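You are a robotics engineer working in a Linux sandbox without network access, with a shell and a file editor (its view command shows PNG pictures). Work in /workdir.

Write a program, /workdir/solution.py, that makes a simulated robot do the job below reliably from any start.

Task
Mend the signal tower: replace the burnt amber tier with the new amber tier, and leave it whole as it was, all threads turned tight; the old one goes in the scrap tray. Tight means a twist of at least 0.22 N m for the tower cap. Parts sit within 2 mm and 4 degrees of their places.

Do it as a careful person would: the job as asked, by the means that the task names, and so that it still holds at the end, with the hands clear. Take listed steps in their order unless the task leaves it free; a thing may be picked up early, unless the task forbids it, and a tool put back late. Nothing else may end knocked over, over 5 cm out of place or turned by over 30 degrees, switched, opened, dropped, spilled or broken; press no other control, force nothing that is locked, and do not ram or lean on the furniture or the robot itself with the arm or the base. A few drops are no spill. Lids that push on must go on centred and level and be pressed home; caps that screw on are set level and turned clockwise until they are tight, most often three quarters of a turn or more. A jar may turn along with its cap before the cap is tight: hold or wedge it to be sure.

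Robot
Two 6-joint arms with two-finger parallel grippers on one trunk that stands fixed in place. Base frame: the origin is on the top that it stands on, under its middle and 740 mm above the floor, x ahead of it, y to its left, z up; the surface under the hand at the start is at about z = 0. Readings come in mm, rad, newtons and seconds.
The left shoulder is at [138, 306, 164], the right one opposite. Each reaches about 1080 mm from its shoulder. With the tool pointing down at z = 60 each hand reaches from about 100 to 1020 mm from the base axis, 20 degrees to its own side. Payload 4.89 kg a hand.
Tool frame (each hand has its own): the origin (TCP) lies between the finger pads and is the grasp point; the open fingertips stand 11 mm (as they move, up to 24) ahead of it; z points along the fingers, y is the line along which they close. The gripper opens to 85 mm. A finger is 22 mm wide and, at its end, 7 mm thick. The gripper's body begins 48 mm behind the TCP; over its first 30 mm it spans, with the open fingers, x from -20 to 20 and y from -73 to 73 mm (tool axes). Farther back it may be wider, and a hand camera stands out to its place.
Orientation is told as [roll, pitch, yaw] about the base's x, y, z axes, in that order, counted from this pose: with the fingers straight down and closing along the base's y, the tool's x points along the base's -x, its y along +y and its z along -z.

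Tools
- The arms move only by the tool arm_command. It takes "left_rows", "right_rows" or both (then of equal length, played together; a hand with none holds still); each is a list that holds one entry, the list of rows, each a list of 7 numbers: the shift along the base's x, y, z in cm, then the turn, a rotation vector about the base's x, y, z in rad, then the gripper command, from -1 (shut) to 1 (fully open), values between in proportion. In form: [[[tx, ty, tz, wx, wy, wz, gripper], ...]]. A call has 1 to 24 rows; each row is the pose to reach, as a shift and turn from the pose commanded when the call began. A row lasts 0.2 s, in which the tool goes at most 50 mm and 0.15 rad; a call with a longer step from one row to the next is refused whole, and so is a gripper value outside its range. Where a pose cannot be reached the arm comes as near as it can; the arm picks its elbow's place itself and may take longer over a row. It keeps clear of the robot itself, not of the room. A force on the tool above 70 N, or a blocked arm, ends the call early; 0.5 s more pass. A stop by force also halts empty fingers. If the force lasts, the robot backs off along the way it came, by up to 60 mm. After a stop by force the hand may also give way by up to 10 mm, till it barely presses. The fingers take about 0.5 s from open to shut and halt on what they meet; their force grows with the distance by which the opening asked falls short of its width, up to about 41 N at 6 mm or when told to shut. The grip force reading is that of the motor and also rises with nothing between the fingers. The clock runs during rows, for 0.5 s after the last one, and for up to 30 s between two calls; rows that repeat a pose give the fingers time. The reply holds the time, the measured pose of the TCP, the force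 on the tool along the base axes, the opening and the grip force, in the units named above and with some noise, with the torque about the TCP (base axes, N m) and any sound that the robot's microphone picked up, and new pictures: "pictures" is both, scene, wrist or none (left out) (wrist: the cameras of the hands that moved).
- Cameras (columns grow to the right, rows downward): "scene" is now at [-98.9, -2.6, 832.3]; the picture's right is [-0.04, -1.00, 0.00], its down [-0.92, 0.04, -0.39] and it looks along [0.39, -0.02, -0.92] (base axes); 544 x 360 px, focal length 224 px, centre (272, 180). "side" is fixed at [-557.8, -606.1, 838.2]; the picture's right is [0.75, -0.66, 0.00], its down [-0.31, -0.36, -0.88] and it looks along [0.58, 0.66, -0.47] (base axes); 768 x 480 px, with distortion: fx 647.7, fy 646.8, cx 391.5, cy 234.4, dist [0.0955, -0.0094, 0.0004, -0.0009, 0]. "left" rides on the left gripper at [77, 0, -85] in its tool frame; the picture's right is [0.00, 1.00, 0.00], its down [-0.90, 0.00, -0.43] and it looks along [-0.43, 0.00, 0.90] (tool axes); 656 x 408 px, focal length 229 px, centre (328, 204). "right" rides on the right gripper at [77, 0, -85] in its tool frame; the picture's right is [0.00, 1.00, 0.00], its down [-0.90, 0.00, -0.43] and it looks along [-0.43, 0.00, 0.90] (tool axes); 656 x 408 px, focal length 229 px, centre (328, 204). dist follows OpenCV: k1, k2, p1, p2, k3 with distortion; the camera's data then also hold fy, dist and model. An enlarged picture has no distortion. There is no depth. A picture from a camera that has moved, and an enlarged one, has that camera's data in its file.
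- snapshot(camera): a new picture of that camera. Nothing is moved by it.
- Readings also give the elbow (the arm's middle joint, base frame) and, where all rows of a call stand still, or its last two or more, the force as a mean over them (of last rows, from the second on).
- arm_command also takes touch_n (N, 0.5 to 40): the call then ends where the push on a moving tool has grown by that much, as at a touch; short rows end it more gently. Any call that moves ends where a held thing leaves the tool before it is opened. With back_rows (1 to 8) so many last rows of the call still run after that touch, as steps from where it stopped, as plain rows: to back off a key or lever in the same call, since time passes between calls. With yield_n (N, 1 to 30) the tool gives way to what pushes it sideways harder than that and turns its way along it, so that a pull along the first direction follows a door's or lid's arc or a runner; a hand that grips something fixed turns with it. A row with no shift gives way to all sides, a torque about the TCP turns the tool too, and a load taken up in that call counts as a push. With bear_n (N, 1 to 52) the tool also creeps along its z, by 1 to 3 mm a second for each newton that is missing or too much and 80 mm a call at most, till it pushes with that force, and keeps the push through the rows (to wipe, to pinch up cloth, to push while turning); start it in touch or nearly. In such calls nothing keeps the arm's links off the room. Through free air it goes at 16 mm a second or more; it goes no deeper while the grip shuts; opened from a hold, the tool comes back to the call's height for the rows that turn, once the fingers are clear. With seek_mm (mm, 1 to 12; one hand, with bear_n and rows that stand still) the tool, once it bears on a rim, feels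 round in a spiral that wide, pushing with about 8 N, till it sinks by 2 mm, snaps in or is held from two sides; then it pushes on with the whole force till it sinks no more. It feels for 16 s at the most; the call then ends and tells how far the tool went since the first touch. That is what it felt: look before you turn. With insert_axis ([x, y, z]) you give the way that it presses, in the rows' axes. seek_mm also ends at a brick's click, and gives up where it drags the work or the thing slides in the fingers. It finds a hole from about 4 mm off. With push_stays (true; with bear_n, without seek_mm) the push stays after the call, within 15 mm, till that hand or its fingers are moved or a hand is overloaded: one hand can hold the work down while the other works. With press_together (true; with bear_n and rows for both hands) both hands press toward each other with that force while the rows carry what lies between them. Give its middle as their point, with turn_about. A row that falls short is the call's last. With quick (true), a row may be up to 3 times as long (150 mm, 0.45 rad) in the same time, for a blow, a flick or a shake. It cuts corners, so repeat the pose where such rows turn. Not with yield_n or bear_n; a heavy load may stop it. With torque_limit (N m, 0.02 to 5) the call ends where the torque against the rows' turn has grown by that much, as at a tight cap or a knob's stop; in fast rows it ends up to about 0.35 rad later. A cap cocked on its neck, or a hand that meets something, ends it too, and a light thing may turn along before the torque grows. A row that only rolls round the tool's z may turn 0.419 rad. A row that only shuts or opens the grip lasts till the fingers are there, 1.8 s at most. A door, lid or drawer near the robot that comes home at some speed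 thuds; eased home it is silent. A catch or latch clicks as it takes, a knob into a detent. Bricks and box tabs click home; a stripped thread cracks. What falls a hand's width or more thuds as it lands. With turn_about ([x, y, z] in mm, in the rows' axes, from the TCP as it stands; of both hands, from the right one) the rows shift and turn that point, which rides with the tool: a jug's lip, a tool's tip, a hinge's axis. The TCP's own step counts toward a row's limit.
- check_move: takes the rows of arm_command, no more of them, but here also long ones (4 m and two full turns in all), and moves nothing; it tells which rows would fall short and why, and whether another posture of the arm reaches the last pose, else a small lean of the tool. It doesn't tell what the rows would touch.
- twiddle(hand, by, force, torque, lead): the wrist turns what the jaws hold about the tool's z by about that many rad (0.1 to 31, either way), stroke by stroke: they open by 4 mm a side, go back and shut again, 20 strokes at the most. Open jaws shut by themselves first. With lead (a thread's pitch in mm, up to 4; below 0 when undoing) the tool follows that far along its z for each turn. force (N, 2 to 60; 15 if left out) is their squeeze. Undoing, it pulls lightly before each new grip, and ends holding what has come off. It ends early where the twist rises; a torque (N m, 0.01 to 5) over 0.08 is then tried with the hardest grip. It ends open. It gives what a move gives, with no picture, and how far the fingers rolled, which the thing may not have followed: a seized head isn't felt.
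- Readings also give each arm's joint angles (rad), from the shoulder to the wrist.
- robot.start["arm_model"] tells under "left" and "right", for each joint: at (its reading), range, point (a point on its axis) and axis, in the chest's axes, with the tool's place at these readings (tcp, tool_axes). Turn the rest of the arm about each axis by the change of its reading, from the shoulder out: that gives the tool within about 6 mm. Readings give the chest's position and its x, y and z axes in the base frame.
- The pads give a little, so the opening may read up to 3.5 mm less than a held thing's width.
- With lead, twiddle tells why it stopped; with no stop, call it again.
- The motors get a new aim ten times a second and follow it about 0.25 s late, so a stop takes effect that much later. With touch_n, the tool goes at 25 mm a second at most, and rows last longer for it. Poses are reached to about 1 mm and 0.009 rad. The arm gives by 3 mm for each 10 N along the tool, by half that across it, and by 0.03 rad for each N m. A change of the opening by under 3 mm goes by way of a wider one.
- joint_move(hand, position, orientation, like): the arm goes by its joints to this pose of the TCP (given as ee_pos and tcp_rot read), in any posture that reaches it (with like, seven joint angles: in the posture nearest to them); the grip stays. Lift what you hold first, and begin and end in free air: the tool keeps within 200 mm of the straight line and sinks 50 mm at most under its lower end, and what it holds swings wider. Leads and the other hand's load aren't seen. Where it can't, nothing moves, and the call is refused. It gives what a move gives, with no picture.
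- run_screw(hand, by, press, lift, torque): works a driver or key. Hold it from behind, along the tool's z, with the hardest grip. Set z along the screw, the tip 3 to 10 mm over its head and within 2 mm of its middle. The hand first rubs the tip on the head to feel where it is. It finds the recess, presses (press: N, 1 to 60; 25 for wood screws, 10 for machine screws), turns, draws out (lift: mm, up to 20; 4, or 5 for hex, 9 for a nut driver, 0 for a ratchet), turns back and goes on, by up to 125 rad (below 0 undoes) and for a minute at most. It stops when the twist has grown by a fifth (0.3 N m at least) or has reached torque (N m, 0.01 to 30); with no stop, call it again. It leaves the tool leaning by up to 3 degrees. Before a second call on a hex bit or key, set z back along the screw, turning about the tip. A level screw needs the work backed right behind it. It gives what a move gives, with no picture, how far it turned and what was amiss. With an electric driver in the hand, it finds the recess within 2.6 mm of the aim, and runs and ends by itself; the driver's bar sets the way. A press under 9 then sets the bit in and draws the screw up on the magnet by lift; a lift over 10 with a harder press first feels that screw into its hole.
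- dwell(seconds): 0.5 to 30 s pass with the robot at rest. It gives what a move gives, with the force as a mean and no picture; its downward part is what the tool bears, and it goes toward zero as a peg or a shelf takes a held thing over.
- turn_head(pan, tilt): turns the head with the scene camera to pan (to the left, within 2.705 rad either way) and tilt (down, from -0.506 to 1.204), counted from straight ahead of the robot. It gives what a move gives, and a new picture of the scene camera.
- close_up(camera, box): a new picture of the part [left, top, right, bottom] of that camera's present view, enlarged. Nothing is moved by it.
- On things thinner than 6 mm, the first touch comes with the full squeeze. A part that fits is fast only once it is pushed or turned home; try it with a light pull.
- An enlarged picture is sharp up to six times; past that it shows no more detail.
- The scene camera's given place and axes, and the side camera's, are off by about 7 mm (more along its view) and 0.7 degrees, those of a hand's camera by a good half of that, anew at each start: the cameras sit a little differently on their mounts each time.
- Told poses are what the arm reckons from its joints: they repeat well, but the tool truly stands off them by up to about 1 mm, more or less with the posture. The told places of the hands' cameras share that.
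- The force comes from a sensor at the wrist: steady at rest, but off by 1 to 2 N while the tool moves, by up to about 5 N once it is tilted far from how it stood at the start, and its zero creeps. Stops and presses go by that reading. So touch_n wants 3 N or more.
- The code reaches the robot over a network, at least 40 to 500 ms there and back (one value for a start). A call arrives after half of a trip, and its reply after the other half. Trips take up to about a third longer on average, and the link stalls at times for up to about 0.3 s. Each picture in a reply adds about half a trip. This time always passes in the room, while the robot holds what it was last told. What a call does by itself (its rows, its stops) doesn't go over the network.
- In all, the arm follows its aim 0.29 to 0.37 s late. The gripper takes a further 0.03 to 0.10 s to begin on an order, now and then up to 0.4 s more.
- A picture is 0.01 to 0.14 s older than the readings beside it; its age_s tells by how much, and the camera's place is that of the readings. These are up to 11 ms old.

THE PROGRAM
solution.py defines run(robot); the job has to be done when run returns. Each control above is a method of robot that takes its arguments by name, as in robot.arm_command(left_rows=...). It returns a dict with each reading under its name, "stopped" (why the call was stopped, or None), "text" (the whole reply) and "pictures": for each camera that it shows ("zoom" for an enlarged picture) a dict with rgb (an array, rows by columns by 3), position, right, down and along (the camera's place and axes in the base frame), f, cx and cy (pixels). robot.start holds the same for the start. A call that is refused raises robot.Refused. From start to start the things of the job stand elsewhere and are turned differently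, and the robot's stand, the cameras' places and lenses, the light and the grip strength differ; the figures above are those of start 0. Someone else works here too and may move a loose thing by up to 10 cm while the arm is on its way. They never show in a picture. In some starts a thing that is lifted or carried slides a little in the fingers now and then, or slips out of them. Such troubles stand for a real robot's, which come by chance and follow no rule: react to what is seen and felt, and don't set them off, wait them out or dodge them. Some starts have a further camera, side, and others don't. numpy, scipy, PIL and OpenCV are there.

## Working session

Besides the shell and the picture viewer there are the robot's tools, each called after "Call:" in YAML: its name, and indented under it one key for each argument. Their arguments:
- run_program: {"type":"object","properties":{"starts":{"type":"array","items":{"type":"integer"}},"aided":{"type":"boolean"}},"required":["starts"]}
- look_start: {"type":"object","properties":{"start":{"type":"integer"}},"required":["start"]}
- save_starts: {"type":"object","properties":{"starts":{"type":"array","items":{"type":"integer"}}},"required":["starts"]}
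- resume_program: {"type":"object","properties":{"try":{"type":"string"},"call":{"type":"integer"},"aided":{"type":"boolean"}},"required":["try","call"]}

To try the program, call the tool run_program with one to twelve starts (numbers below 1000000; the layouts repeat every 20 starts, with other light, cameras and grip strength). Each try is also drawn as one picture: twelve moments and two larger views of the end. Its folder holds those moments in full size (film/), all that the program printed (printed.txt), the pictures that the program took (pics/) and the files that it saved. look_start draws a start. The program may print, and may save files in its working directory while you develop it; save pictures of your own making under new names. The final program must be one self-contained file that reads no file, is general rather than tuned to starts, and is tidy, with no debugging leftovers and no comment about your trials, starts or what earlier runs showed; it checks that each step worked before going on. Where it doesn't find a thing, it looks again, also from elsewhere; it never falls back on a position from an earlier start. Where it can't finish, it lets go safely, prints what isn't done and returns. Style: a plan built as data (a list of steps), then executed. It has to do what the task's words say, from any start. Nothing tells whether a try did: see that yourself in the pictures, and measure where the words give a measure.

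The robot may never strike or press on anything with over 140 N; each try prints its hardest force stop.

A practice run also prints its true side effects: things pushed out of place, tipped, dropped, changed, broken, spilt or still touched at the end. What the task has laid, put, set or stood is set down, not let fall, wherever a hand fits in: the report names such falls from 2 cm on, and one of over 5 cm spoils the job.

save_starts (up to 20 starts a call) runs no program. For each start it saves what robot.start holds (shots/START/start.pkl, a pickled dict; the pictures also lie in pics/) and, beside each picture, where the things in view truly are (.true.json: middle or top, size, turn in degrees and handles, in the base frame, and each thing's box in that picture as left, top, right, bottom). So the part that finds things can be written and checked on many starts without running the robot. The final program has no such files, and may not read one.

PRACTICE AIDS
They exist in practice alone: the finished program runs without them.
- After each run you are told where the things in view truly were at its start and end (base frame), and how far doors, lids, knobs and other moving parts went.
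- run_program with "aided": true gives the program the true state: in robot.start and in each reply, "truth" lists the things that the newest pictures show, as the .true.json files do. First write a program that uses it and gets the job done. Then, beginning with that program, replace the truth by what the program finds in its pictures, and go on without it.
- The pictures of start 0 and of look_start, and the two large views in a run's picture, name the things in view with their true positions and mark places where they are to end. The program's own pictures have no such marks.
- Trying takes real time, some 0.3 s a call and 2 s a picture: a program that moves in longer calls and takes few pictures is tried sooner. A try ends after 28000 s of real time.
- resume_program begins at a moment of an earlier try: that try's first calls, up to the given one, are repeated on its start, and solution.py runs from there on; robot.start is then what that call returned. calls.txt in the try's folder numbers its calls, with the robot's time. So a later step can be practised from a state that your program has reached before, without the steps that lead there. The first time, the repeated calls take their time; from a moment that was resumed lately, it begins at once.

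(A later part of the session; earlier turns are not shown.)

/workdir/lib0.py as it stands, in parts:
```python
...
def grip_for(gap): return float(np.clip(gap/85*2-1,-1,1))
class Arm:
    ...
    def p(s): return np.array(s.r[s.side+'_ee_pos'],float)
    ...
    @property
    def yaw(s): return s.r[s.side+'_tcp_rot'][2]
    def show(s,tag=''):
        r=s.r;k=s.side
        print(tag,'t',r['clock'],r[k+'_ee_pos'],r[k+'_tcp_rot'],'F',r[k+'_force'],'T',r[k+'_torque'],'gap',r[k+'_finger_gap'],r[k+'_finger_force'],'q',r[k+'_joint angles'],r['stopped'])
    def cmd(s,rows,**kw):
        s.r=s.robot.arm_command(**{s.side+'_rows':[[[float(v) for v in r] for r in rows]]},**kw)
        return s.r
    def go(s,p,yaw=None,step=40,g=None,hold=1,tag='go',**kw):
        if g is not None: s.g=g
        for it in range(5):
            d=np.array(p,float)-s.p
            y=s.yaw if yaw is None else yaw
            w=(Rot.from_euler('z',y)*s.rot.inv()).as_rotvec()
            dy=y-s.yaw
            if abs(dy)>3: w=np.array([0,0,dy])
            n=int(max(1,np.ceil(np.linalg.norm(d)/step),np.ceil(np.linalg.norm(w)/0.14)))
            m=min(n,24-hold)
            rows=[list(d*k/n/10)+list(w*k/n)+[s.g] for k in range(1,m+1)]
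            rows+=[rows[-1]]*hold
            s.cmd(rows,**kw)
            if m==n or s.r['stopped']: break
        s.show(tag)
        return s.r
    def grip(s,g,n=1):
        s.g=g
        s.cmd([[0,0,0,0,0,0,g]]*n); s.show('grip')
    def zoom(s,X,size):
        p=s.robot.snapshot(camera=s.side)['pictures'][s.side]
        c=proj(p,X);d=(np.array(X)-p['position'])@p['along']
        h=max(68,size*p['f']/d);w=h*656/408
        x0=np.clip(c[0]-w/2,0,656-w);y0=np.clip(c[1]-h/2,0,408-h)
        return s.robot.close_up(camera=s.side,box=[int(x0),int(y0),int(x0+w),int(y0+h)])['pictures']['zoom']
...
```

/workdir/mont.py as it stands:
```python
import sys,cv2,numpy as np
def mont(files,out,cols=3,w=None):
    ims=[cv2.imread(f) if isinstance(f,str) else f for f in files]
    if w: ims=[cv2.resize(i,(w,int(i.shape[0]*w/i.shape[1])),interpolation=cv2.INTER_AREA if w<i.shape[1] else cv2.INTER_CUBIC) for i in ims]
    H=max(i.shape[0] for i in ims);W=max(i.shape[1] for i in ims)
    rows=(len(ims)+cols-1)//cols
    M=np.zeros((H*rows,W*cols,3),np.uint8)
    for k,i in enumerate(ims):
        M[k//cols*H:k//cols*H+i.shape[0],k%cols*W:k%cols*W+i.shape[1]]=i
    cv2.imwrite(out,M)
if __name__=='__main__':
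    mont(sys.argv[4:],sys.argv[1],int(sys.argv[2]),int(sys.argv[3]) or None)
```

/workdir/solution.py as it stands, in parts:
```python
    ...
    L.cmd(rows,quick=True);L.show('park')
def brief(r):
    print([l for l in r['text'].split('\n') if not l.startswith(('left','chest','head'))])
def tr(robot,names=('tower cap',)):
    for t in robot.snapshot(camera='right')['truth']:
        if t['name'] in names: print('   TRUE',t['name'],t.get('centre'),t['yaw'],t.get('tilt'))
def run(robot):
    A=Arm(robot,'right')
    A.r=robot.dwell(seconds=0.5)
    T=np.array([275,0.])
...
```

View /workdir/v/a.png

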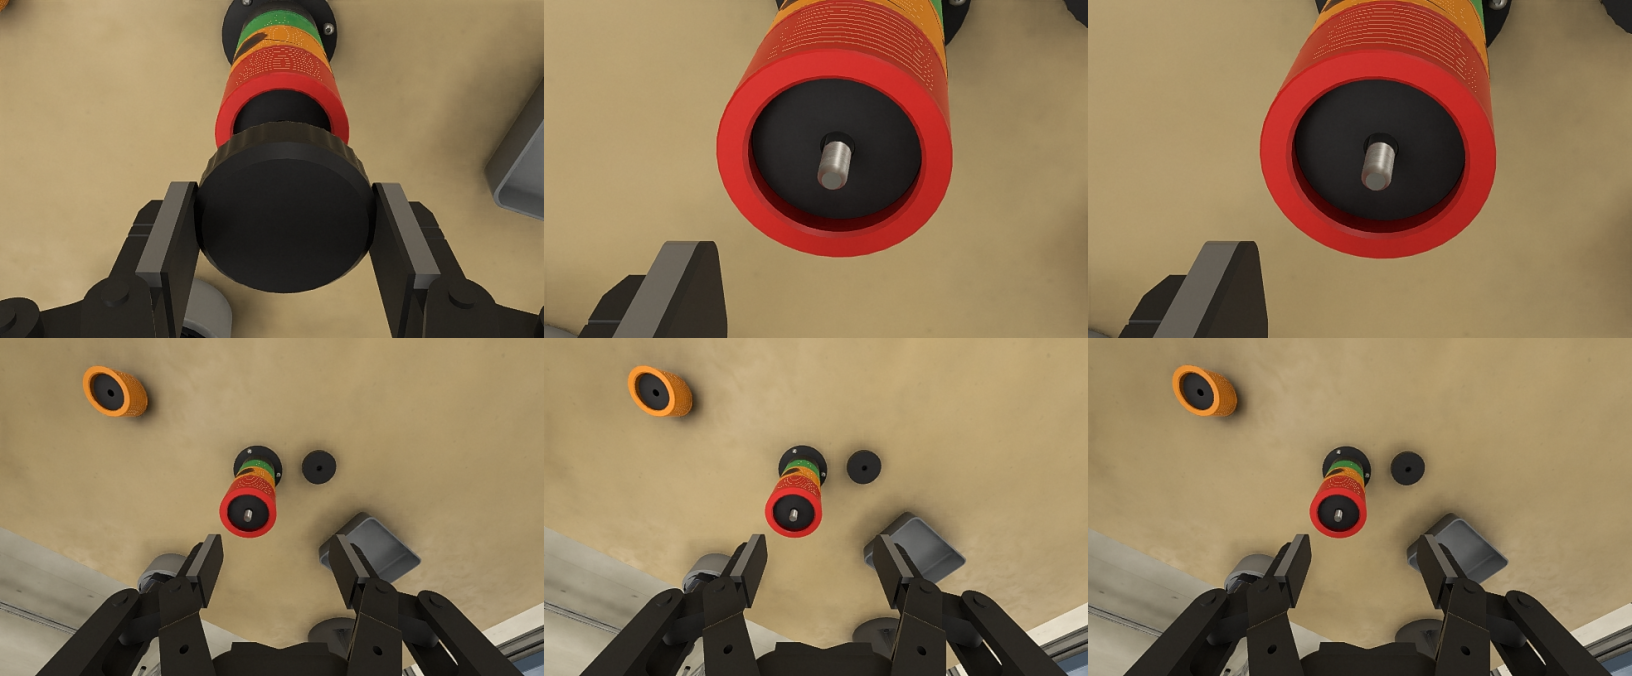

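```bash
cd /workdir; python3 - <<'E'
s=open('lib0.py').read()
s=s.replace("""    def yaw(s): return s.r[s.side+'_tcp_rot'][2]""","""    def yaw(s):
        q=s.r[s.side+'_joint angles'];y=s.r[s.side+'_tcp_rot'][2];e=q[0]-q[6]
        return y+2*np.pi*np.round((e-y)/(2*np.pi))""")
s=s.replace("if abs(dy)>3: w=np.array([0,0,dy])","if abs(dy)>2.5: w=np.array([0,0,dy])")
s+='''
def brief(r):
    print([l for l in r['text'].split('\\n') if not l.startswith(('left','chest','head','right_elb','right_joint'))])
def tr(robot,*names):
    for t in robot.snapshot(camera='right')['truth']:
        if t['name'] in names: print('   TRUE',t['name'],t.get('centre'),t['yaw'],t.get('tilt'))
'''
open('lib0.py','w').write(s)
E
cat lib0.py > solution.py; cat >> solution.py <<'E'
def run(robot):
    A=Arm(robot,'right')
    A.r=robot.dwell(seconds=0.5)
    T=np.array([275,0.])
    A.g=-1
    A.go([275,0,212],0)
    A.go([420,-150,200],0)
    A.go([420,-150,45],0)
    A.go([420,-150,15],0,touch_n=4)
    tr(robot,'tower cap')
    assert A.p[2]<32
    A.grip(grip_for(70),3)
    A.go([420,-150,220],0)
    tr(robot,'tower cap')
    A.go([T[0],T[1],185],0)
    A.zoom([T[0],T[1],150],70)
    A.go([T[0],T[1],146],0)
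    A.go([T[0],T[1],146],0)
    A.zoom([T[0],T[1],150],70)
    A.grip(-1,3)
    A.zoom([T[0],T[1],150],70)
    A.go([T[0],T[1],210],0,step=15)
    A.zoom([T[0],T[1],210],70)
    tr(robot,'red tier')
    A.go([420,-280,200],0)
    A.go([420,-280,55],0)
    A.go([420,-280,25],0,touch_n=4)
    tr(robot,'red tier')
    assert A.p[2]<45
    A.grip(grip_for(70),3)
    A.go([420,-280,220],0)
    A.go([T[0],T[1],185],0)
    A.zoom([T[0],T[1],130],90)
    A.go([T[0],T[1],125],0)
    A.go([T[0],T[1],116],0,touch_n=4)
    A.zoom([T[0],T[1],120],90)
    A.grip(-1,3)
    A.zoom([T[0],T[1],120],90)
    A.go([T[0],T[1],215],0,step=15)
    tr(robot,'burnt amber tier')
    A.zoom([T[0],T[1],215],70)
    A.go([280,-250,200],0)
    A.go([280,-250,65],0)
    A.go([280,-250,35],0,touch_n=4)
    tr(robot,'burnt amber tier')
    assert A.p[2]<55
    A.grip(grip_for(66),3)
    A.go([280,-250,220],0)
    A.go([T[0],T[1],185],0)
    A.zoom([T[0],T[1],150],70)
    A.zoom([T[0],T[1],100],120)
E
```

```text
(no output)
```

Call:
resume_program:
  try: "runs/004_start1"
  call: 34
  aided: true

```text
start 1: the program ran to its end; ended at 258 s after 55 calls; force stops 0; side effects: none; picture: runs/005_start1/film.png
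truly, at the start (base frame, mm): green tier middle [275.0, 0.0, 55.0], turned -90.0 degrees; new amber tier middle [248.0, 193.0, 21.0], turned 41.0 degrees; red tier middle [275.0, 0.0, 127.0], turned -90.0 degrees; tower cap middle [275.0, 0.0, 156.0], turned -90.0 degrees; burnt amber tier middle [275.0, 0.0, 91.0], turned -90.0 degrees; scrap tray top [280.0, -250.0, 4.0], turned -90.0 degrees; leaflet middle [531.0, 243.0, 133.0], turned -71.0 degrees
truly, at the end (base frame, mm): green tier middle [275.0, 0.0, 55.0], turned -90.0 degrees; new amber tier middle [248.0, 193.0, 21.0], turned 41.0 degrees; red tier middle [420.0, -280.0, 21.0], turned -90.0 degrees; tower cap middle [420.0, -150.0, 8.0], turned -90.0 degrees; burnt amber tier middle [280.0, -250.0, 25.0], turned -90.0 degrees; scrap tray top [280.0, -250.0, 4.0], turned -90.0 degrees; scrap tray middle [280.0, -250.0, 18.0], turned -90.0 degrees; leaflet middle [531.0, 243.0, 133.0], turned -71.0 degrees
s far along as the tool got
   TRUE red tier [420.0, -280.0, 21.0] -90.0 0
grip t 217.5 [420.7, -279.8, 39.6] [0.003, -0.002, -0.004] F [-0.5, 0.1, 0.4] T [-0.01, -0.08, 0.01] gap 70.8 0.2 q [0.014, 0.044, 0.0, 2.428, 2.473, 1.567, 0.017] None
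go t 219.9 [419.1, -280.7, 219.8] [-0.005, 0.0, 0.005] F [-0.1, 0.2, -0.3] T [-0.03, -0.03, -0.01] gap 70.8 0.0 q [0.019, -0.272, 0.0, 2.131, 1.861, 1.576, 0.014] None
go t 222.9 [275.5, 0.4, 184.9] [0.0, -0.002, 0.003] F [-0.1, -0.3, 0.0] T [0.05, -0.04, 0.01] gap 70.8 0.2 q [0.81, -0.009, 0.0, 2.005, 1.997, 1.573, 0.806] None
go t 226.5 [275.2, -0.3, 125.0] [0.005, 0.004, -0.002] F [0.0, -0.2, 0.4] T [0.04, -0.01, 0.01] gap 70.8 0.2 q [0.806, 0.066, 0.0, 2.105, 2.171, 1.566, 0.808] None
go t 228.3 [275.5, 0.1, 116.6] [-0.004, 0.003, -0.002] F [-0.1, 0.4, 0.1] T [-0.05, -0.04, 0.01] gap 70.8 0.1 q [0.81, 0.084, 0.0, 2.11, 2.189, 1.571, 0.812] None
grip t 232.0 [274.6, 0.4, 116.9] [-0.002, 0.002, -0.002] F [0.0, 0.1, 2.7] T [-0.03, -0.01, 0.0] gap 48.4 24.6 q [0.81, 0.082, 0.0, 2.112, 2.19, 1.571, 0.812] None
go t 236.6 [275.8, -0.1, 214.3] [-0.004, 0.002, -0.002] F [-0.5, 0.0, -0.8] T [-0.01, -0.08, 0.0] gap 48.4 24.5 q [0.81, -0.037, 0.0, 1.95, 1.909, 1.571, 0.812] None
   TRUE burnt amber tier [275.0, 0.0, 188.0] -90.0 0
go t 241.8 [279.1, -249.7, 199.4] [0.005, -0.005, -0.002] F [-0.3, 0.9, -0.3] T [-0.12, -0.04, 0.01] gap 48.4 24.8 q [0.154, -0.614, 0.0, 2.365, 1.758, 1.567, 0.154] None
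go t 244.1 [279.9, -250.7, 66.0] [0.002, -0.002, 0.007] F [-0.5, 0.2, 0.1] T [-0.03, -0.07, 0.01] gap 48.4 24.7 q [0.15, -0.386, 0.0, 2.649, 2.265, 1.569, 0.143] None
go t 246.0 [280.7, -249.9, 54.6] [0.002, -0.004, 0.007] F [0.3, 0.3, 1.5] T [-0.02, -0.04, 0.0] gap 48.4 25.0 q [0.154, -0.342, 0.0, 2.667, 2.327, 1.569, 0.147] stopped in row 1 (right hand): the force on the tool changed by as much as was asked; the commanded pose now lies on the row's line, as far along as the tool got
   TRUE burnt amber tier [280.0, -250.0, 25.0] -90.0 0
grip t 248.8 [280.6, -249.9, 54.6] [0.002, -0.002, 0.007] F [0.0, 0.3, 0.1] T [-0.05, 0.0, 0.0] gap 66.1 0.1 q [0.154, -0.342, 0.0, 2.667, 2.327, 1.569, 0.147] None
go t 251.2 [279.3, -249.7, 220.0] [-0.005, 0.005, -0.001] F [-0.3, 0.2, -0.2] T [-0.02, -0.05, 0.0] gap 66.1 0.0 q [0.161, -0.611, 0.0, 2.309, 1.693, 1.576, 0.164] None
go t 254.1 [275.6, -0.5, 184.7] [-0.002, -0.002, -0.004] F [-0.2, 0.3, 0.1] T [-0.04, -0.05, 0.0] gap 65.5 0.1 q [0.808, -0.01, 0.0, 2.009, 1.998, 1.573, 0.812] None
```

```bash
cd /workdir; cut -c1-170 runs/005_start1/printed.txt | head -20; tail -3 runs/005_start1/calls.txt;  python3 mont.py v/a.png 3 544 runs/005_start1/pics/*zoom*.png
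```

```text
go t 175.5 [275.2, -0.2, 212.3] [0.0, 0.002, 0.002] F [-0.4, -0.3, 0.2] T [0.04, -0.07, 0.0] gap 49.9 24.9 q [0.808, -0.037, 0.0, 1.957, 1.92, 1.571, 0.806] None
go t 178.2 [419.9, -149.7, 199.8] [-0.002, 0.0, -0.007] F [-0.4, 0.4, -0.5] T [-0.05, -0.07, 0.0] gap 49.6 23.7 q [0.342, -0.08, 0.0, 2.032, 1.951, 1.571, 0.349] None
go t 180.4 [420.0, -149.8, 45.6] [0.001, -0.003, 0.001] F [-0.4, 0.1, 0.3] T [-0.02, -0.06, 0.01] gap 49.6 24.5 q [0.34, 0.169, 0.0, 2.257, 2.431, 1.569, 0.339] None
go t 183.0 [420.1, -149.8, 21.5] [0.001, -0.003, 0.001] F [0.5, 0.2, 1.6] T [-0.04, 0.03, 0.0] gap 49.6 24.4 q [0.342, 0.227, 0.0, 2.278, 2.506, 1.571, 0.339] stopped in 
   TRUE tower cap [419.0, -150.0, 10.0] -90.0 1
grip t 185.9 [420.0, -149.8, 21.5] [0.001, -0.003, 0.001] F [0.4, -0.2, 0.7] T [0.03, 0.05, 0.01] gap 70.5 0.0 q [0.342, 0.227, 0.0, 2.278, 2.508, 1.571, 0.339] None
go t 188.3 [419.4, -149.5, 219.3] [0.001, -0.003, 0.001] F [-0.1, 0.0, -0.5] T [-0.01, -0.03, 0.0] gap 70.5 0.0 q [0.342, -0.101, 0.0, 1.998, 1.902, 1.571, 0.34] None
   TRUE tower cap [420.0, -150.0, 8.0] -90.0 0
go t 191.7 [275.3, -0.6, 185.1] [-0.002, 0.005, 0.002] F [0.2, -0.1, 0.0] T [0.02, 0.02, 0.01] gap 70.5 0.1 q [0.806, -0.01, 0.0, 2.005, 1.99, 1.569, 0.805] None
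go t 195.0 [275.4, -0.2, 146.6] [-0.002, -0.003, 0.002] F [0.2, 0.2, 0.6] T [-0.02, 0.02, 0.01] gap 70.5 0.2 q [0.812, 0.037, 0.0, 2.072, 2.108, 1.574, 0.808] None
go t 196.6 [275.4, 0.5, 145.6] [0.003, 0.003, -0.004] F [-0.2, 0.1, 0.5] T [-0.01, -0.04, 0.0] gap 70.5 0.0 q [0.806, 0.037, 0.0, 2.072, 2.11, 1.566, 0.812] None
grip t 200.4 [275.1, 0.3, 145.7] [0.003, 0.002, -0.004] F [-0.1, 0.4, 0.4] T [-0.03, -0.06, -0.01] gap 48.4 24.7 q [0.808, 0.037, 0.0, 2.072, 2.11, 1.567, 0.813] None
go t 204.6 [274.8, 0.2, 210.3] [0.003, 0.002, -0.004] F [-0.4, 0.0, -0.7] T [0.01, -0.07, 0.0] gap 48.4 25.1 q [0.808, -0.037, 0.0, 1.963, 1.927, 1.567, 0.812] None
   TRUE red tier [274.0, 0.0, 192.0] -90.0 0
go t 210.1 [419.7, -280.1, 199.6] [-0.005, 0.0, 0.005] F [-0.4, 0.1, -0.4] T [-0.02, -0.05, 0.02] gap 48.4 25.2 q [0.021, -0.253, 0.0, 2.171, 1.92, 1.576, 0.016] None
go t 212.3 [419.9, -279.8, 55.4] [0.003, -0.002, -0.004] F [0.0, 0.5, 0.3] T [-0.07, -0.01, 0.0] gap 48.4 25.0 q [0.014, 0.0, 0.0, 2.41, 2.412, 1.567, 0.017] None
go t 214.6 [420.8, -279.9, 39.6] [0.003, -0.002, -0.004] F [-0.1, 0.4, 1.3] T [-0.06, -0.08, 0.0] gap 48.4 25.0 q [0.014, 0.044, 0.0, 2.428, 2.473, 1.567, 0.017] stopped 
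   TRUE red tier [420.0, -280.0, 21.0] -90.0 0
grip t 217.5 [420.7, -279.8, 39.6] [0.003, -0.002, -0.004] F [-0.5, 0.1, 0.4] T [-0.01, -0.08, 0.01] gap 70.8 0.2 q [0.014, 0.044, 0.0, 2.428, 2.473, 1.567, 0.017] None
go t 219.9 [419.1, -280.7, 219.8] [-0.005, 0.0, 0.005] F [-0.1, 0.2, -0.3] T [-0.03, -0.03, -0.01] gap 70.8 0.0 q [0.019, -0.272, 0.0, 2.131, 1.861, 1.576, 0.014] None
87 255.5 s close_up
88 256.3 s snapshot
89 257.1 s close_up
```

View /workdir/v/a.png

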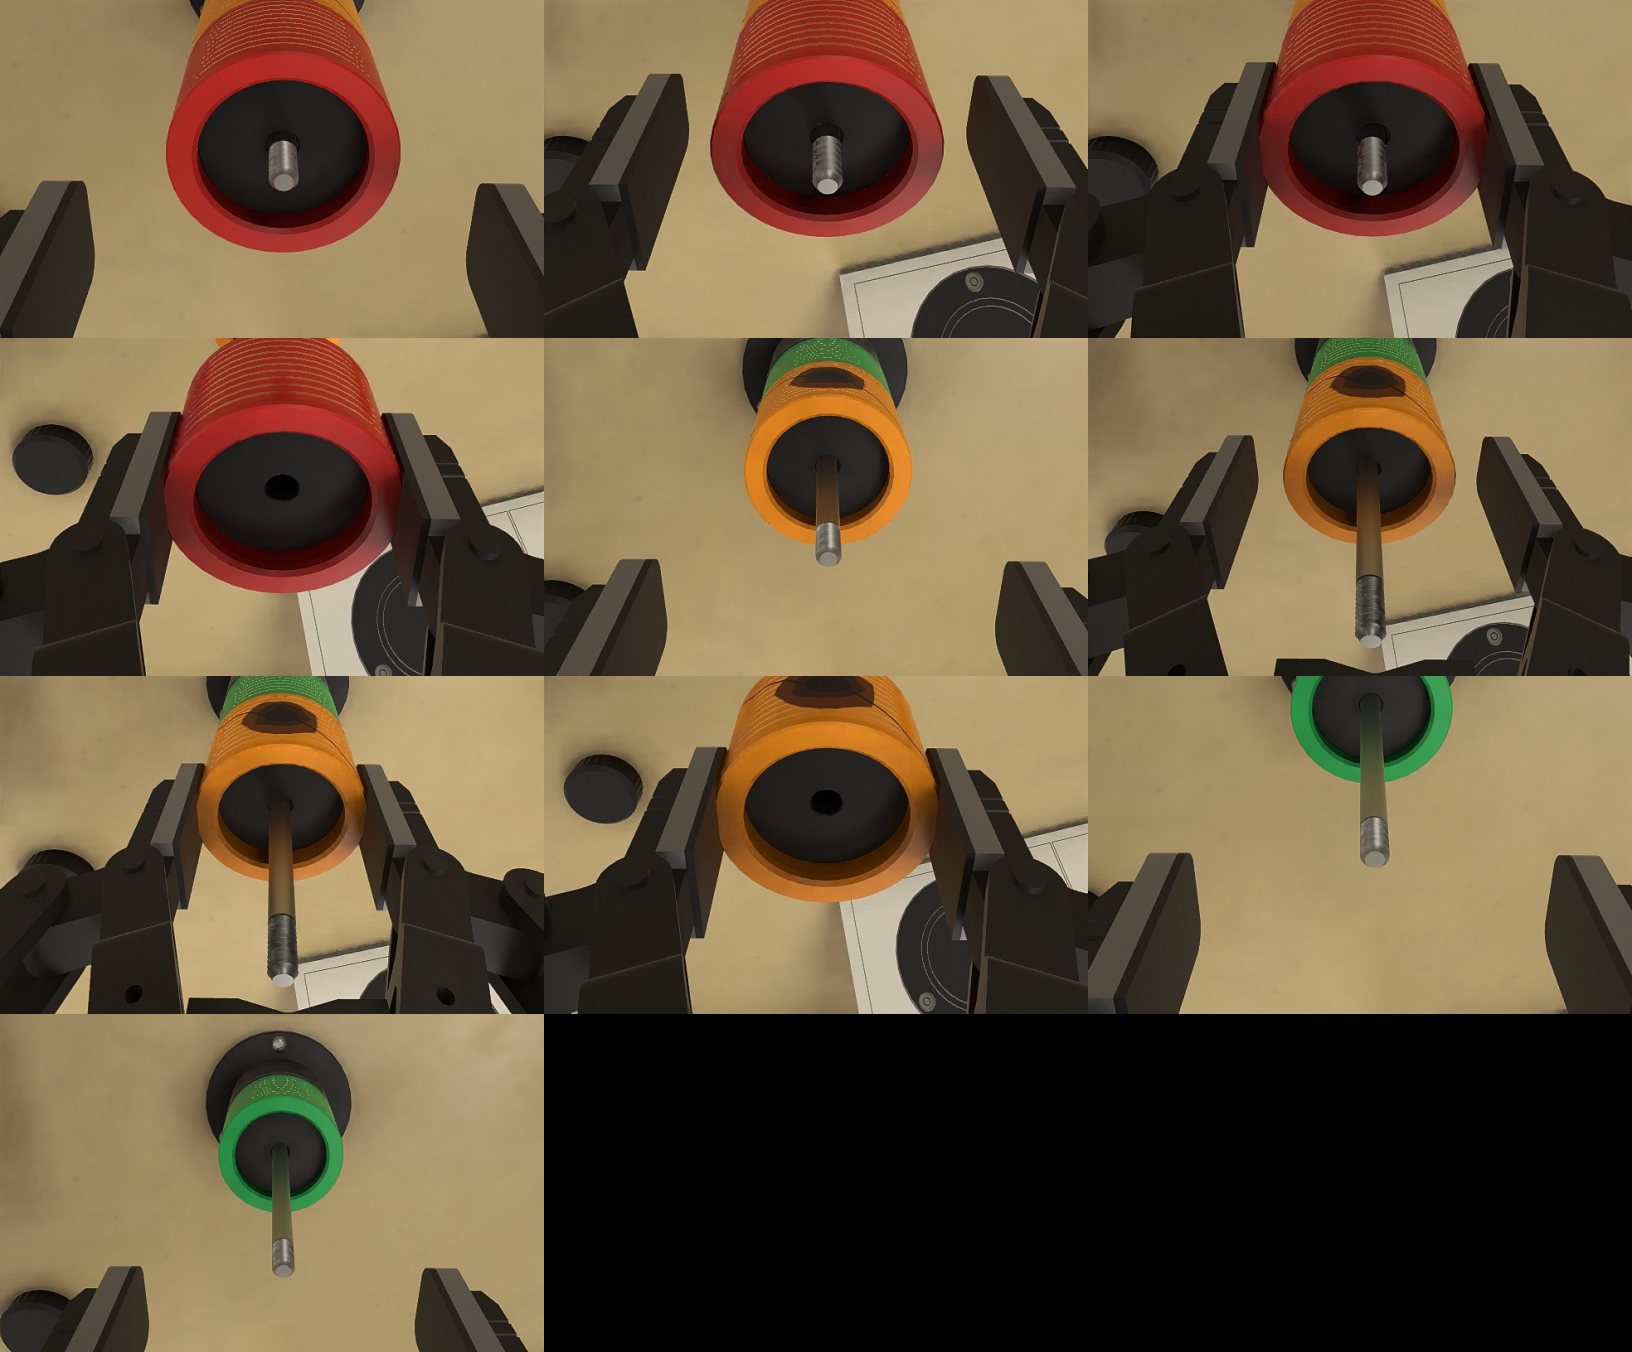

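```bash
cd /workdir; cat lib0.py > solution.py; cat >> solution.py <<'E'
def run(robot):
    A=Arm(robot,'right')
    A.r=robot.dwell(seconds=0.5)
    T=np.array([275,0.])
    A.g=grip_for(80)
    A.go([275,0,230],0)
    A.go([248,193,200],0)
    A.go([248,193,90],0)
    A.zoom([248,193,35],90)
    A.go([248,193,44],0)
    A.go([248,193,44],0)
    A.grip(-1,3)
    A.zoom([248,193,40],70)
    A.go([248,193,215],0)
    A.go([275,0,215],0)
    A.go([275,0,215],0)
    A.zoom([275,0,210],70)
    tr(robot,'new amber tier')
    A.go([275,0,207],0)
    A.go([275,0,190],0,step=1,touch_n=4)
    tr(robot,'new amber tier')
    A.go([275,0,125],0,step=5,touch_n=5)
    tr(robot,'new amber tier')
    A.go([275,0,108],0,step=1,touch_n=5)
    tr(robot,'new amber tier')
    A.grip(grip_for(70),3)
    A.go([275,0,220],0)
    A.go([420,-280,200],0)
    A.go([420,-280,40],0)
    A.go([420,-280,40],0)
    A.grip(-1,3)
    A.go([420,-280,215],0)
    A.go([277,0,215],0)
    A.go([277,0,203],0)
    tr(robot,'red tier')
    A.go([277,0,186],0,step=1,touch_n=4)
    tr(robot,'red tier')
    A.zoom([275,0,200],70)
E
```

```text
(no output)
```

Call:
resume_program:
  try: "runs/005_start1"
  call: 89
  aided: true

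```text
start 1: the program ran to its end; ended at 329 s after 38 calls; force stops 0; side effects: st red is still touched; picture: runs/006_start1/film.png
truly, at the start (base frame, mm): green tier middle [275.0, 0.0, 55.0], turned -90.0 degrees; new amber tier middle [248.0, 193.0, 21.0], turned 41.0 degrees; red tier middle [275.0, 0.0, 127.0], turned -90.0 degrees; tower cap middle [275.0, 0.0, 156.0], turned -90.0 degrees; burnt amber tier middle [275.0, 0.0, 91.0], turned -90.0 degrees; scrap tray top [280.0, -250.0, 4.0], turned -90.0 degrees; leaflet middle [531.0, 243.0, 133.0], turned -71.0 degrees
truly, at the end (base frame, mm): green tier middle [275.0, 0.0, 55.0], turned -90.0 degrees; new amber tier middle [274.0, 0.0, 91.0], turned 41.0 degrees; red tier middle [277.0, 0.0, 176.0], turned -89.0 degrees; tower cap middle [420.0, -150.0, 8.0], turned -91.0 degrees; burnt amber tier middle [280.0, -251.0, 25.0], turned -90.0 degrees; scrap tray top [280.0, -250.0, 4.0], turned -90.0 degrees; scrap tray middle [280.0, -250.0, 18.0], turned -90.0 degrees; leaflet middle [531.0, 243.0, 133.0], turned -71.0 degrees
 new amber tier [275.0, 1.0, 168.0] 41.0 1
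go t 295.2 [275.5, 0.2, 125.1] [0.003, -0.005, 0.002] F [-0.1, 0.2, 0.4] T [-0.09, -0.02, 0.0] gap 49.6 24.2 q [0.81, 0.066, 0.0, 2.107, 2.178, 1.571, 0.81] None
   TRUE new amber tier [275.0, 0.0, 102.0] 41.0 1
go t 300.4 [274.9, 0.1, 113.4] [-0.003, 0.002, 0.002] F [0.2, 0.2, 1.0] T [-0.07, -0.05, 0.0] gap 49.6 24.7 q [0.81, 0.087, 0.0, 2.115, 2.199, 1.573, 0.81] stopped in row 16 (right hand): the force on the tool changed by as much as was asked; the commanded pose now lies on the row's line, as far along as the tool got
   TRUE new amber tier [274.0, 0.0, 91.0] 41.0 0
grip t 303.2 [274.9, 0.1, 113.4] [-0.002, 0.002, 0.002] F [-0.3, 0.3, 0.6] T [-0.05, -0.06, 0.01] gap 69.9 0.1 q [0.81, 0.087, 0.0, 2.115, 2.201, 1.573, 0.81] None
go t 305.2 [274.9, -0.0, 220.0] [-0.002, 0.0, 0.0] F [-0.2, 0.3, -0.1] T [-0.05, -0.04, 0.0] gap 69.9 0.1 q [0.81, -0.044, 0.0, 1.941, 1.897, 1.573, 0.81] None
go t 308.3 [420.0, -280.6, 200.0] [-0.002, 0.002, 0.002] F [-0.3, 0.4, 0.4] T [-0.06, -0.05, 0.0] gap 69.9 0.1 q [0.016, -0.253, 0.0, 2.169, 1.916, 1.573, 0.016] None
go t 310.8 [419.9, -279.4, 40.3] [-0.002, 0.0, 0.002] F [0.0, 0.5, 0.7] T [-0.08, -0.01, 0.01] gap 69.9 0.1 q [0.019, 0.042, 0.0, 2.424, 2.466, 1.573, 0.019] None
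go t 312.4 [419.8, -280.4, 39.2] [0.007, 0.001, -0.007] F [-0.4, 0.0, 0.5] T [0.0, -0.06, 0.01] gap 69.9 0.1 q [0.01, 0.042, 0.0, 2.429, 2.47, 1.564, 0.019] None
grip t 314.5 [419.9, -280.4, 39.5] [0.006, 0.0, -0.007] F [-0.3, 0.7, 0.7] T [-0.1, -0.08, 0.0] gap 48.4 24.0 q [0.012, 0.042, 0.0, 2.429, 2.47, 1.566, 0.019] None
go t 316.9 [420.5, -280.1, 215.5] [-0.004, 0.003, 0.002] F [-0.4, 0.3, -0.8] T [-0.05, -0.06, 0.0] gap 48.4 24.2 q [0.019, -0.264, 0.0, 2.136, 1.869, 1.574, 0.017] None
go t 320.0 [276.0, 0.0, 214.6] [0.002, 0.002, 0.0] F [0.3, -0.2, -0.2] T [0.03, 0.04, 0.0] gap 48.4 24.3 q [0.806, -0.038, 0.0, 1.953, 1.913, 1.567, 0.806] None
go t 321.6 [277.7, 0.2, 203.1] [0.0, -0.007, 0.0] F [0.0, 0.0, 0.5] T [-0.02, -0.01, 0.0] gap 48.4 25.0 q [0.808, -0.028, 0.0, 1.976, 1.953, 1.574, 0.806] None
   TRUE red tier [278.0, 0.0, 185.0] -89.0 0
go t 326.0 [276.5, 0.4, 193.9] [0.0, 0.005, 0.0] F [-1.2, 0.3, 1.0] T [-0.02, 0.02, 0.0] gap 48.4 24.3 q [0.806, -0.017, 0.0, 1.988, 1.967, 1.567, 0.806] stopped in row 13 (right hand): the force on the tool changed by as much as was asked; the commanded pose now lies on the row's line, as far along as the tool got
   TRUE red tier [277.0, 0.0, 176.0] -89.0 0
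```

```bash
cd /workdir; cut -c1-150 runs/006_start1/printed.txt | sed 's/ q \[.*//' ; tail -3 runs/006_start1/calls.txt
```

```text
go t 261.6 [275.0, 0.3, 230.4] [0.0, -0.002, 0.0] F [-0.3, 0.3, 0.0] T [-0.04, -0.05, -0.01] gap 80.9 0.1
go t 264.2 [247.9, 192.9, 200.1] [-0.002, -0.002, 0.0] F [-0.4, 0.1, -0.1] T [-0.01, -0.06, 0.0] gap 80.9 0.0
go t 266.2 [248.1, 192.8, 89.8] [0.005, 0.0, 0.0] F [-0.2, 0.0, 0.2] T [-0.01, -0.03, 0.0] gap 80.9 0.0
go t 269.6 [248.3, 192.9, 44.4] [0.003, 0.002, 0.0] F [-0.4, 0.4, 0.4] T [-0.06, -0.05, 0.01] gap 80.9 0.1
go t 271.3 [248.2, 193.1, 43.6] [0.003, 0.002, 0.0] F [-0.5, 0.2, 0.3] T [-0.02, -0.07, 0.01] gap 80.9 0.0
grip t 273.3 [247.8, 193.4, 43.7] [-0.003, 0.002, 0.0] F [-0.2, 0.6, 0.2] T [-0.07, -0.02, 0.0] gap 49.9 25.0
go t 277.3 [247.7, 193.1, 215.2] [-0.003, 0.002, 0.0] F [-0.4, 0.4, -0.8] T [-0.05, -0.06, 0.0] gap 49.9 24.4
go t 279.8 [275.0, -0.5, 215.2] [0.003, -0.005, 0.0] F [-0.2, 0.8, -0.4] T [-0.1, -0.03, 0.01] gap 49.9 24.8
go t 281.4 [275.0, -0.2, 214.9] [0.003, 0.003, 0.0] F [0.2, -0.1, -1.0] T [0.01, 0.03, 0.01] gap 49.9 24.7
   TRUE new amber tier [275.0, 0.0, 192.0] 41.0 1
go t 285.4 [275.1, -0.1, 206.5] [-0.005, 0.004, 0.0] F [-0.4, 0.1, 0.2] T [-0.02, -0.07, 0.01] gap 49.9 24.5
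go t 290.2 [275.0, 0.5, 190.3] [0.003, -0.005, 0.002] F [0.1, 0.0, 0.2] T [-0.01, -0.01, 0.0] gap 49.9 24.7
   TRUE new amber tier [275.0, 1.0, 168.0] 41.0 1
go t 295.2 [275.5, 0.2, 125.1] [0.003, -0.005, 0.002] F [-0.1, 0.2, 0.4] T [-0.09, -0.02, 0.0] gap 49.6 24.2
   TRUE new amber tier [275.0, 0.0, 102.0] 41.0 1
go t 300.4 [274.9, 0.1, 113.4] [-0.003, 0.002, 0.002] F [0.2, 0.2, 1.0] T [-0.07, -0.05, 0.0] gap 49.6 24.7
   TRUE new amber tier [274.0, 0.0, 91.0] 41.0 0
grip t 303.2 [274.9, 0.1, 113.4] [-0.002, 0.002, 0.002] F [-0.3, 0.3, 0.6] T [-0.05, -0.06, 0.01] gap 69.9 0.1
go t 305.2 [274.9, -0.0, 220.0] [-0.002, 0.0, 0.0] F [-0.2, 0.3, -0.1] T [-0.05, -0.04, 0.0] gap 69.9 0.1
go t 308.3 [420.0, -280.6, 200.0] [-0.002, 0.002, 0.002] F [-0.3, 0.4, 0.4] T [-0.06, -0.05, 0.0] gap 69.9 0.1
go t 310.8 [419.9, -279.4, 40.3] [-0.002, 0.0, 0.002] F [0.0, 0.5, 0.7] T [-0.08, -0.01, 0.01] gap 69.9 0.1
go t 312.4 [419.8, -280.4, 39.2] [0.007, 0.001, -0.007] F [-0.4, 0.0, 0.5] T [0.0, -0.06, 0.01] gap 69.9 0.1
grip t 314.5 [419.9, -280.4, 39.5] [0.006, 0.0, -0.007] F [-0.3, 0.7, 0.7] T [-0.1, -0.08, 0.0] gap 48.4 24.0
go t 316.9 [420.5, -280.1, 215.5] [-0.004, 0.003, 0.002] F [-0.4, 0.3, -0.8] T [-0.05, -0.06, 0.0] gap 48.4 24.2
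go t 320.0 [276.0, 0.0, 214.6] [0.002, 0.002, 0.0] F [0.3, -0.2, -0.2] T [0.03, 0.04, 0.0] gap 48.4 24.3
go t 321.6 [277.7, 0.2, 203.1] [0.0, -0.007, 0.0] F [0.0, 0.0, 0.5] T [-0.02, -0.01, 0.0] gap 48.4 25.0
   TRUE red tier [278.0, 0.0, 185.0] -89.0 0
go t 326.0 [276.5, 0.4, 193.9] [0.0, 0.005, 0.0] F [-1.2, 0.3, 1.0] T [-0.02, 0.02, 0.0] gap 48.4 24.3
   TRUE red tier [277.0, 0.0, 176.0] -89.0 0
125 326.7 s snapshot
126 327.4 s snapshot
127 328.3 s close_up
```

```bash
cd /workdir; cat lib0.py > solution.py; cat >> solution.py <<'E'
def run(robot):
    A=Arm(robot,'right')
    A.r=robot.dwell(seconds=0.5)
    A.g=-1
    A.cmd([[0,0,0,0,0,0,-1]]*4,bear_n=8,seek_mm=4);brief(A.r)
    tr(robot,'red tier')
    A.go([275,0,153],0,step=5,touch_n=5)
    A.go([275,0,140],0,step=1,touch_n=5)
    tr(robot,'red tier')
    A.grip(grip_for(70),3)
    A.go([275,0,220],0)
    A.go([420,-150,200],0)
    A.go([420,-150,24],0)
    A.go([420,-150,23],0)
    A.grip(-1,3)
    A.zoom([420,-150,16],70)
    A.go([420,-150,200],0)
    A.go([275,0,195],0)
    A.go([275,0,180],0)
    A.zoom([275,0,170],70)
    tr(robot,'tower cap')
    A.go([275,0,160],0,step=1,touch_n=4)
    tr(robot,'tower cap')
    A.zoom([275,0,170],70)
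    A.r=robot.twiddle(hand='right',by=6.0,force=30,lead=1.0,torque=0.3)
    brief(A.r);tr(robot,'tower cap')
    A.r=robot.twiddle(hand='right',by=31.0,force=30,lead=1.0,torque=0.3)
    brief(A.r);tr(robot,'tower cap')
E
```

```text
(no output)
```

Call:
resume_program:
  try: "runs/006_start1"
  call: 127
  aided: true

```text
start 1: the program ran to its end; ended at 470 s after 28 calls; force stops 0; side effects: none; picture: runs/007_start1/film.png
truly, at the start (base frame, mm): green tier middle [275.0, 0.0, 55.0], turned -90.0 degrees; new amber tier middle [248.0, 193.0, 21.0], turned 41.0 degrees; red tier middle [275.0, 0.0, 127.0], turned -90.0 degrees; tower cap middle [275.0, 0.0, 156.0], turned -90.0 degrees; burnt amber tier middle [275.0, 0.0, 91.0], turned -90.0 degrees; scrap tray top [280.0, -250.0, 4.0], turned -90.0 degrees; leaflet middle [531.0, 243.0, 133.0], turned -71.0 degrees
truly, at the end (base frame, mm): green tier middle [275.0, 0.0, 55.0], turned -90.0 degrees; new amber tier middle [275.0, 0.0, 91.0], turned 36.0 degrees; red tier middle [275.0, 0.0, 127.0], turned -90.0 degrees; tower cap middle [275.0, 0.0, 156.0], turned -119.0 degrees; burnt amber tier middle [280.0, -251.0, 25.0], turned -90.0 degrees; scrap tray top [280.0, -250.0, 4.0], turned -90.0 degrees; scrap tray middle [280.0, -250.0, 18.0], turned -90.0 degrees; leaflet middle [531.0, 243.0, 133.0], turned -71.0 degrees
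2.066, 2.101, 1.569, 0.808] None
go t 345.7 [274.9, 0.4, 219.4] [-0.004, -0.002, 0.0] F [-0.1, 0.2, -0.4] T [-0.03, -0.03, -0.01] gap 70.8 0.1 q [0.813, -0.042, 0.0, 1.943, 1.899, 1.576, 0.812] None
go t 348.3 [420.1, -150.3, 200.2] [-0.004, -0.002, 0.0] F [-0.4, 0.1, 0.7] T [-0.03, -0.08, 0.0] gap 70.8 0.0 q [0.344, -0.08, 0.0, 2.032, 1.95, 1.574, 0.342] None
go t 350.8 [419.7, -149.8, 24.1] [0.003, -0.002, 0.0] F [-0.6, 0.1, 0.6] T [-0.01, -0.1, 0.01] gap 70.8 0.1 q [0.34, 0.22, 0.0, 2.276, 2.498, 1.567, 0.339] None
go t 352.4 [419.8, -149.9, 23.1] [0.003, -0.002, 0.0] F [-0.6, 0.2, 0.0] T [-0.03, -0.09, 0.0] gap 70.8 0.0 q [0.34, 0.222, 0.0, 2.276, 2.501, 1.567, 0.339] None
grip t 354.4 [420.0, -149.9, 23.5] [0.003, 0.004, 0.0] F [-0.3, 0.1, 0.5] T [-0.02, -0.04, 0.0] gap 49.6 24.3 q [0.339, 0.222, 0.0, 2.272, 2.492, 1.566, 0.339] None
go t 358.5 [419.8, -150.4, 199.7] [-0.002, -0.003, 0.0] F [-0.5, 0.1, -0.6] T [-0.02, -0.07, -0.02] gap 49.6 24.9 q [0.342, -0.082, 0.0, 2.035, 1.955, 1.574, 0.342] None
go t 361.1 [275.4, 0.1, 195.3] [0.002, 0.002, 0.0] F [0.1, -0.1, -0.2] T [0.03, -0.01, 0.0] gap 49.6 24.7 q [0.808, -0.021, 0.0, 1.988, 1.967, 1.569, 0.808] None
go t 362.8 [275.6, 0.2, 179.7] [0.0, 0.002, 0.0] F [-0.5, 0.0, -0.2] T [0.01, -0.07, 0.0] gap 49.6 24.6 q [0.808, -0.005, 0.0, 2.016, 2.011, 1.569, 0.808] None
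   TRUE tower cap [275.0, 0.0, 168.0] -91.0 0
go t 368.5 [275.1, -0.2, 171.2] [0.0, 0.0, 0.0] F [0.3, 0.1, 0.7] T [-0.02, -0.04, 0.0] gap 49.6 24.3 q [0.81, 0.005, 0.0, 2.032, 2.035, 1.571, 0.81] stopped in row 11 (right hand): the force on the tool changed by as much as was asked; the commanded pose now lies on the row's line, as far along as the tool got
   TRUE tower cap [275.0, 0.0, 159.0] -90.0 0
['clock: 401.9', 'right_ee_pos: [275.8, 0.1, 170.0]', 'right_tcp_rot: [-0.004, 0.002, 0.288]', 'right_force: [-0.5, -0.1, 0.2]', 'right_mean force: [-0.08, -0.19, 0.29]', 'right_torque: [0.01, -0.09, 0.0]', 'right_finger_gap: 73.1', 'right_finger_force: 0.1', 'fingers rolled: 6.004', 'strokes: 4']
   TRUE tower cap [275.0, 0.0, 158.0] -75.0 0
['clock: 469.1', 'right_ee_pos: [274.7, -0.4, 169.6]', 'right_tcp_rot: [0.002, 0.0, 0.567]', 'right_force: [0.1, -0.6, 0.2]', 'right_mean force: [0.15, -0.28, 0.29]', 'right_torque: [0.08, 0.0, -0.01]', 'right_finger_gap: 73.1', 'right_finger_force: 0.1', 'fingers rolled: 12.828', 'strokes: 7', 'stopped: the twist at the wrist rose to the torque asked for']
   TRUE tower cap [275.0, 0.0, 156.0] -119.0 0
```

```bash
cd /workdir; cat runs/007_start1/printed.txt | sed 's/ q \[.*//' ; tail -8 runs/007_start1/calls.txt
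```

```text
['clock: 335.9', 'right_ee_pos: [274.9, -0.4, 148.6]', 'right_tcp_rot: [0.002, -0.007, 0.0]', 'right_force: [-0.4, 0.4, 1.6]', 'right_mean force: [-1.3, -0.05, 2.56]', 'right_torque: [-0.05, -0.02, 0.01]', 'right_finger_gap: 48.4', 'right_finger_force: 24.8', "right joints allow a turn about the tool's z of: [2.094, -3.84]", 'the right tool went since the first touch: [-1.4, -0.8, -48.1]', 'stopped in row 4 (right hand): it sank and bears again, or is held from two sides; the commanded pose is now the measured one']
   TRUE red tier [275.0, 0.0, 127.0] -90.0 0
go t 338.3 [274.9, -0.5, 153.0] [0.002, 0.002, 0.0] F [0.0, 0.0, 0.1] T [0.0, -0.03, -0.01] gap 48.4 25.1
go t 341.0 [275.0, 0.2, 148.8] [0.002, 0.0, 0.0] F [-0.3, -0.2, 1.3] T [-0.01, -0.05, 0.0] gap 48.4 24.7
   TRUE red tier [275.0, 0.0, 127.0] -90.0 0
grip t 343.9 [275.0, 0.2, 148.8] [0.002, 0.002, 0.0] F [0.0, -0.1, 0.2] T [0.01, 0.0, 0.0] gap 70.8 0.1
go t 345.7 [274.9, 0.4, 219.4] [-0.004, -0.002, 0.0] F [-0.1, 0.2, -0.4] T [-0.03, -0.03, -0.01] gap 70.8 0.1
go t 348.3 [420.1, -150.3, 200.2] [-0.004, -0.002, 0.0] F [-0.4, 0.1, 0.7] T [-0.03, -0.08, 0.0] gap 70.8 0.0
go t 350.8 [419.7, -149.8, 24.1] [0.003, -0.002, 0.0] F [-0.6, 0.1, 0.6] T [-0.01, -0.1, 0.01] gap 70.8 0.1
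go t 352.4 [419.8, -149.9, 23.1] [0.003, -0.002, 0.0] F [-0.6, 0.2, 0.0] T [-0.03, -0.09, 0.0] gap 70.8 0.0
grip t 354.4 [420.0, -149.9, 23.5] [0.003, 0.004, 0.0] F [-0.3, 0.1, 0.5] T [-0.02, -0.04, 0.0] gap 49.6 24.3
go t 358.5 [419.8, -150.4, 199.7] [-0.002, -0.003, 0.0] F [-0.5, 0.1, -0.6] T [-0.02, -0.07, -0.02] gap 49.6 24.9
go t 361.1 [275.4, 0.1, 195.3] [0.002, 0.002, 0.0] F [0.1, -0.1, -0.2] T [0.03, -0.01, 0.0] gap 49.6 24.7
go t 362.8 [275.6, 0.2, 179.7] [0.0, 0.002, 0.0] F [-0.5, 0.0, -0.2] T [0.01, -0.07, 0.0] gap 49.6 24.6
   TRUE tower cap [275.0, 0.0, 168.0] -91.0 0
go t 368.5 [275.1, -0.2, 171.2] [0.0, 0.0, 0.0] F [0.3, 0.1, 0.7] T [-0.02, -0.04, 0.0] gap 49.6 24.3
   TRUE tower cap [275.0, 0.0, 159.0] -90.0 0
['clock: 401.9', 'right_ee_pos: [275.8, 0.1, 170.0]', 'right_tcp_rot: [-0.004, 0.002, 0.288]', 'right_force: [-0.5, -0.1, 0.2]', 'right_mean force: [-0.08, -0.19, 0.29]', 'right_torque: [0.01, -0.09, 0.0]', 'right_finger_gap: 73.1', 'right_finger_force: 0.1', 'fingers rolled: 6.004', 'strokes: 4']
   TRUE tower cap [275.0, 0.0, 158.0] -75.0 0
['clock: 469.1', 'right_ee_pos: [274.7, -0.4, 169.6]', 'right_tcp_rot: [0.002, 0.0, 0.567]', 'right_force: [0.1, -0.6, 0.2]', 'right_mean force: [0.15, -0.28, 0.29]', 'right_torque: [0.08, 0.0, -0.01]', 'right_finger_gap: 73.1', 'right_finger_force: 0.1', 'fingers rolled: 12.828', 'strokes: 7', 'stopped: the twist at the wrist rose to the torque asked for']
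   TRUE tower cap [275.0, 0.0, 156.0] -119.0 0
148 368.5 s arm_command
149 369.0 s snapshot
150 369.8 s snapshot
151 370.6 s close_up
152 401.9 s twiddle
153 402.5 s snapshot
154 469.1 s twiddle
155 469.7 s snapshot
```

```bash
cd /workdir; ls runs/007_start1/pics | tr '\n' ' '; python3 mont.py v/a.png 3 544 runs/007_start1/pics/*zoom*.png runs/006_start1/pics/*zoom*.png
```

```text
155_zoom.json 155_zoom.png 158_right.json 158_right.png 161_right.json 161_right.png 169_right.json 169_right.png 170_zoom.json 170_zoom.png 175_right.json 175_right.png 176_zoom.json 176_zoom.png 177_right.json 177_right.png 179_right.json 179_right.png 180_right.json 180_right.png 181_zoom.json 181_zoom.png 184_right.json 184_right.png 187_right.json 187_right.png 
```

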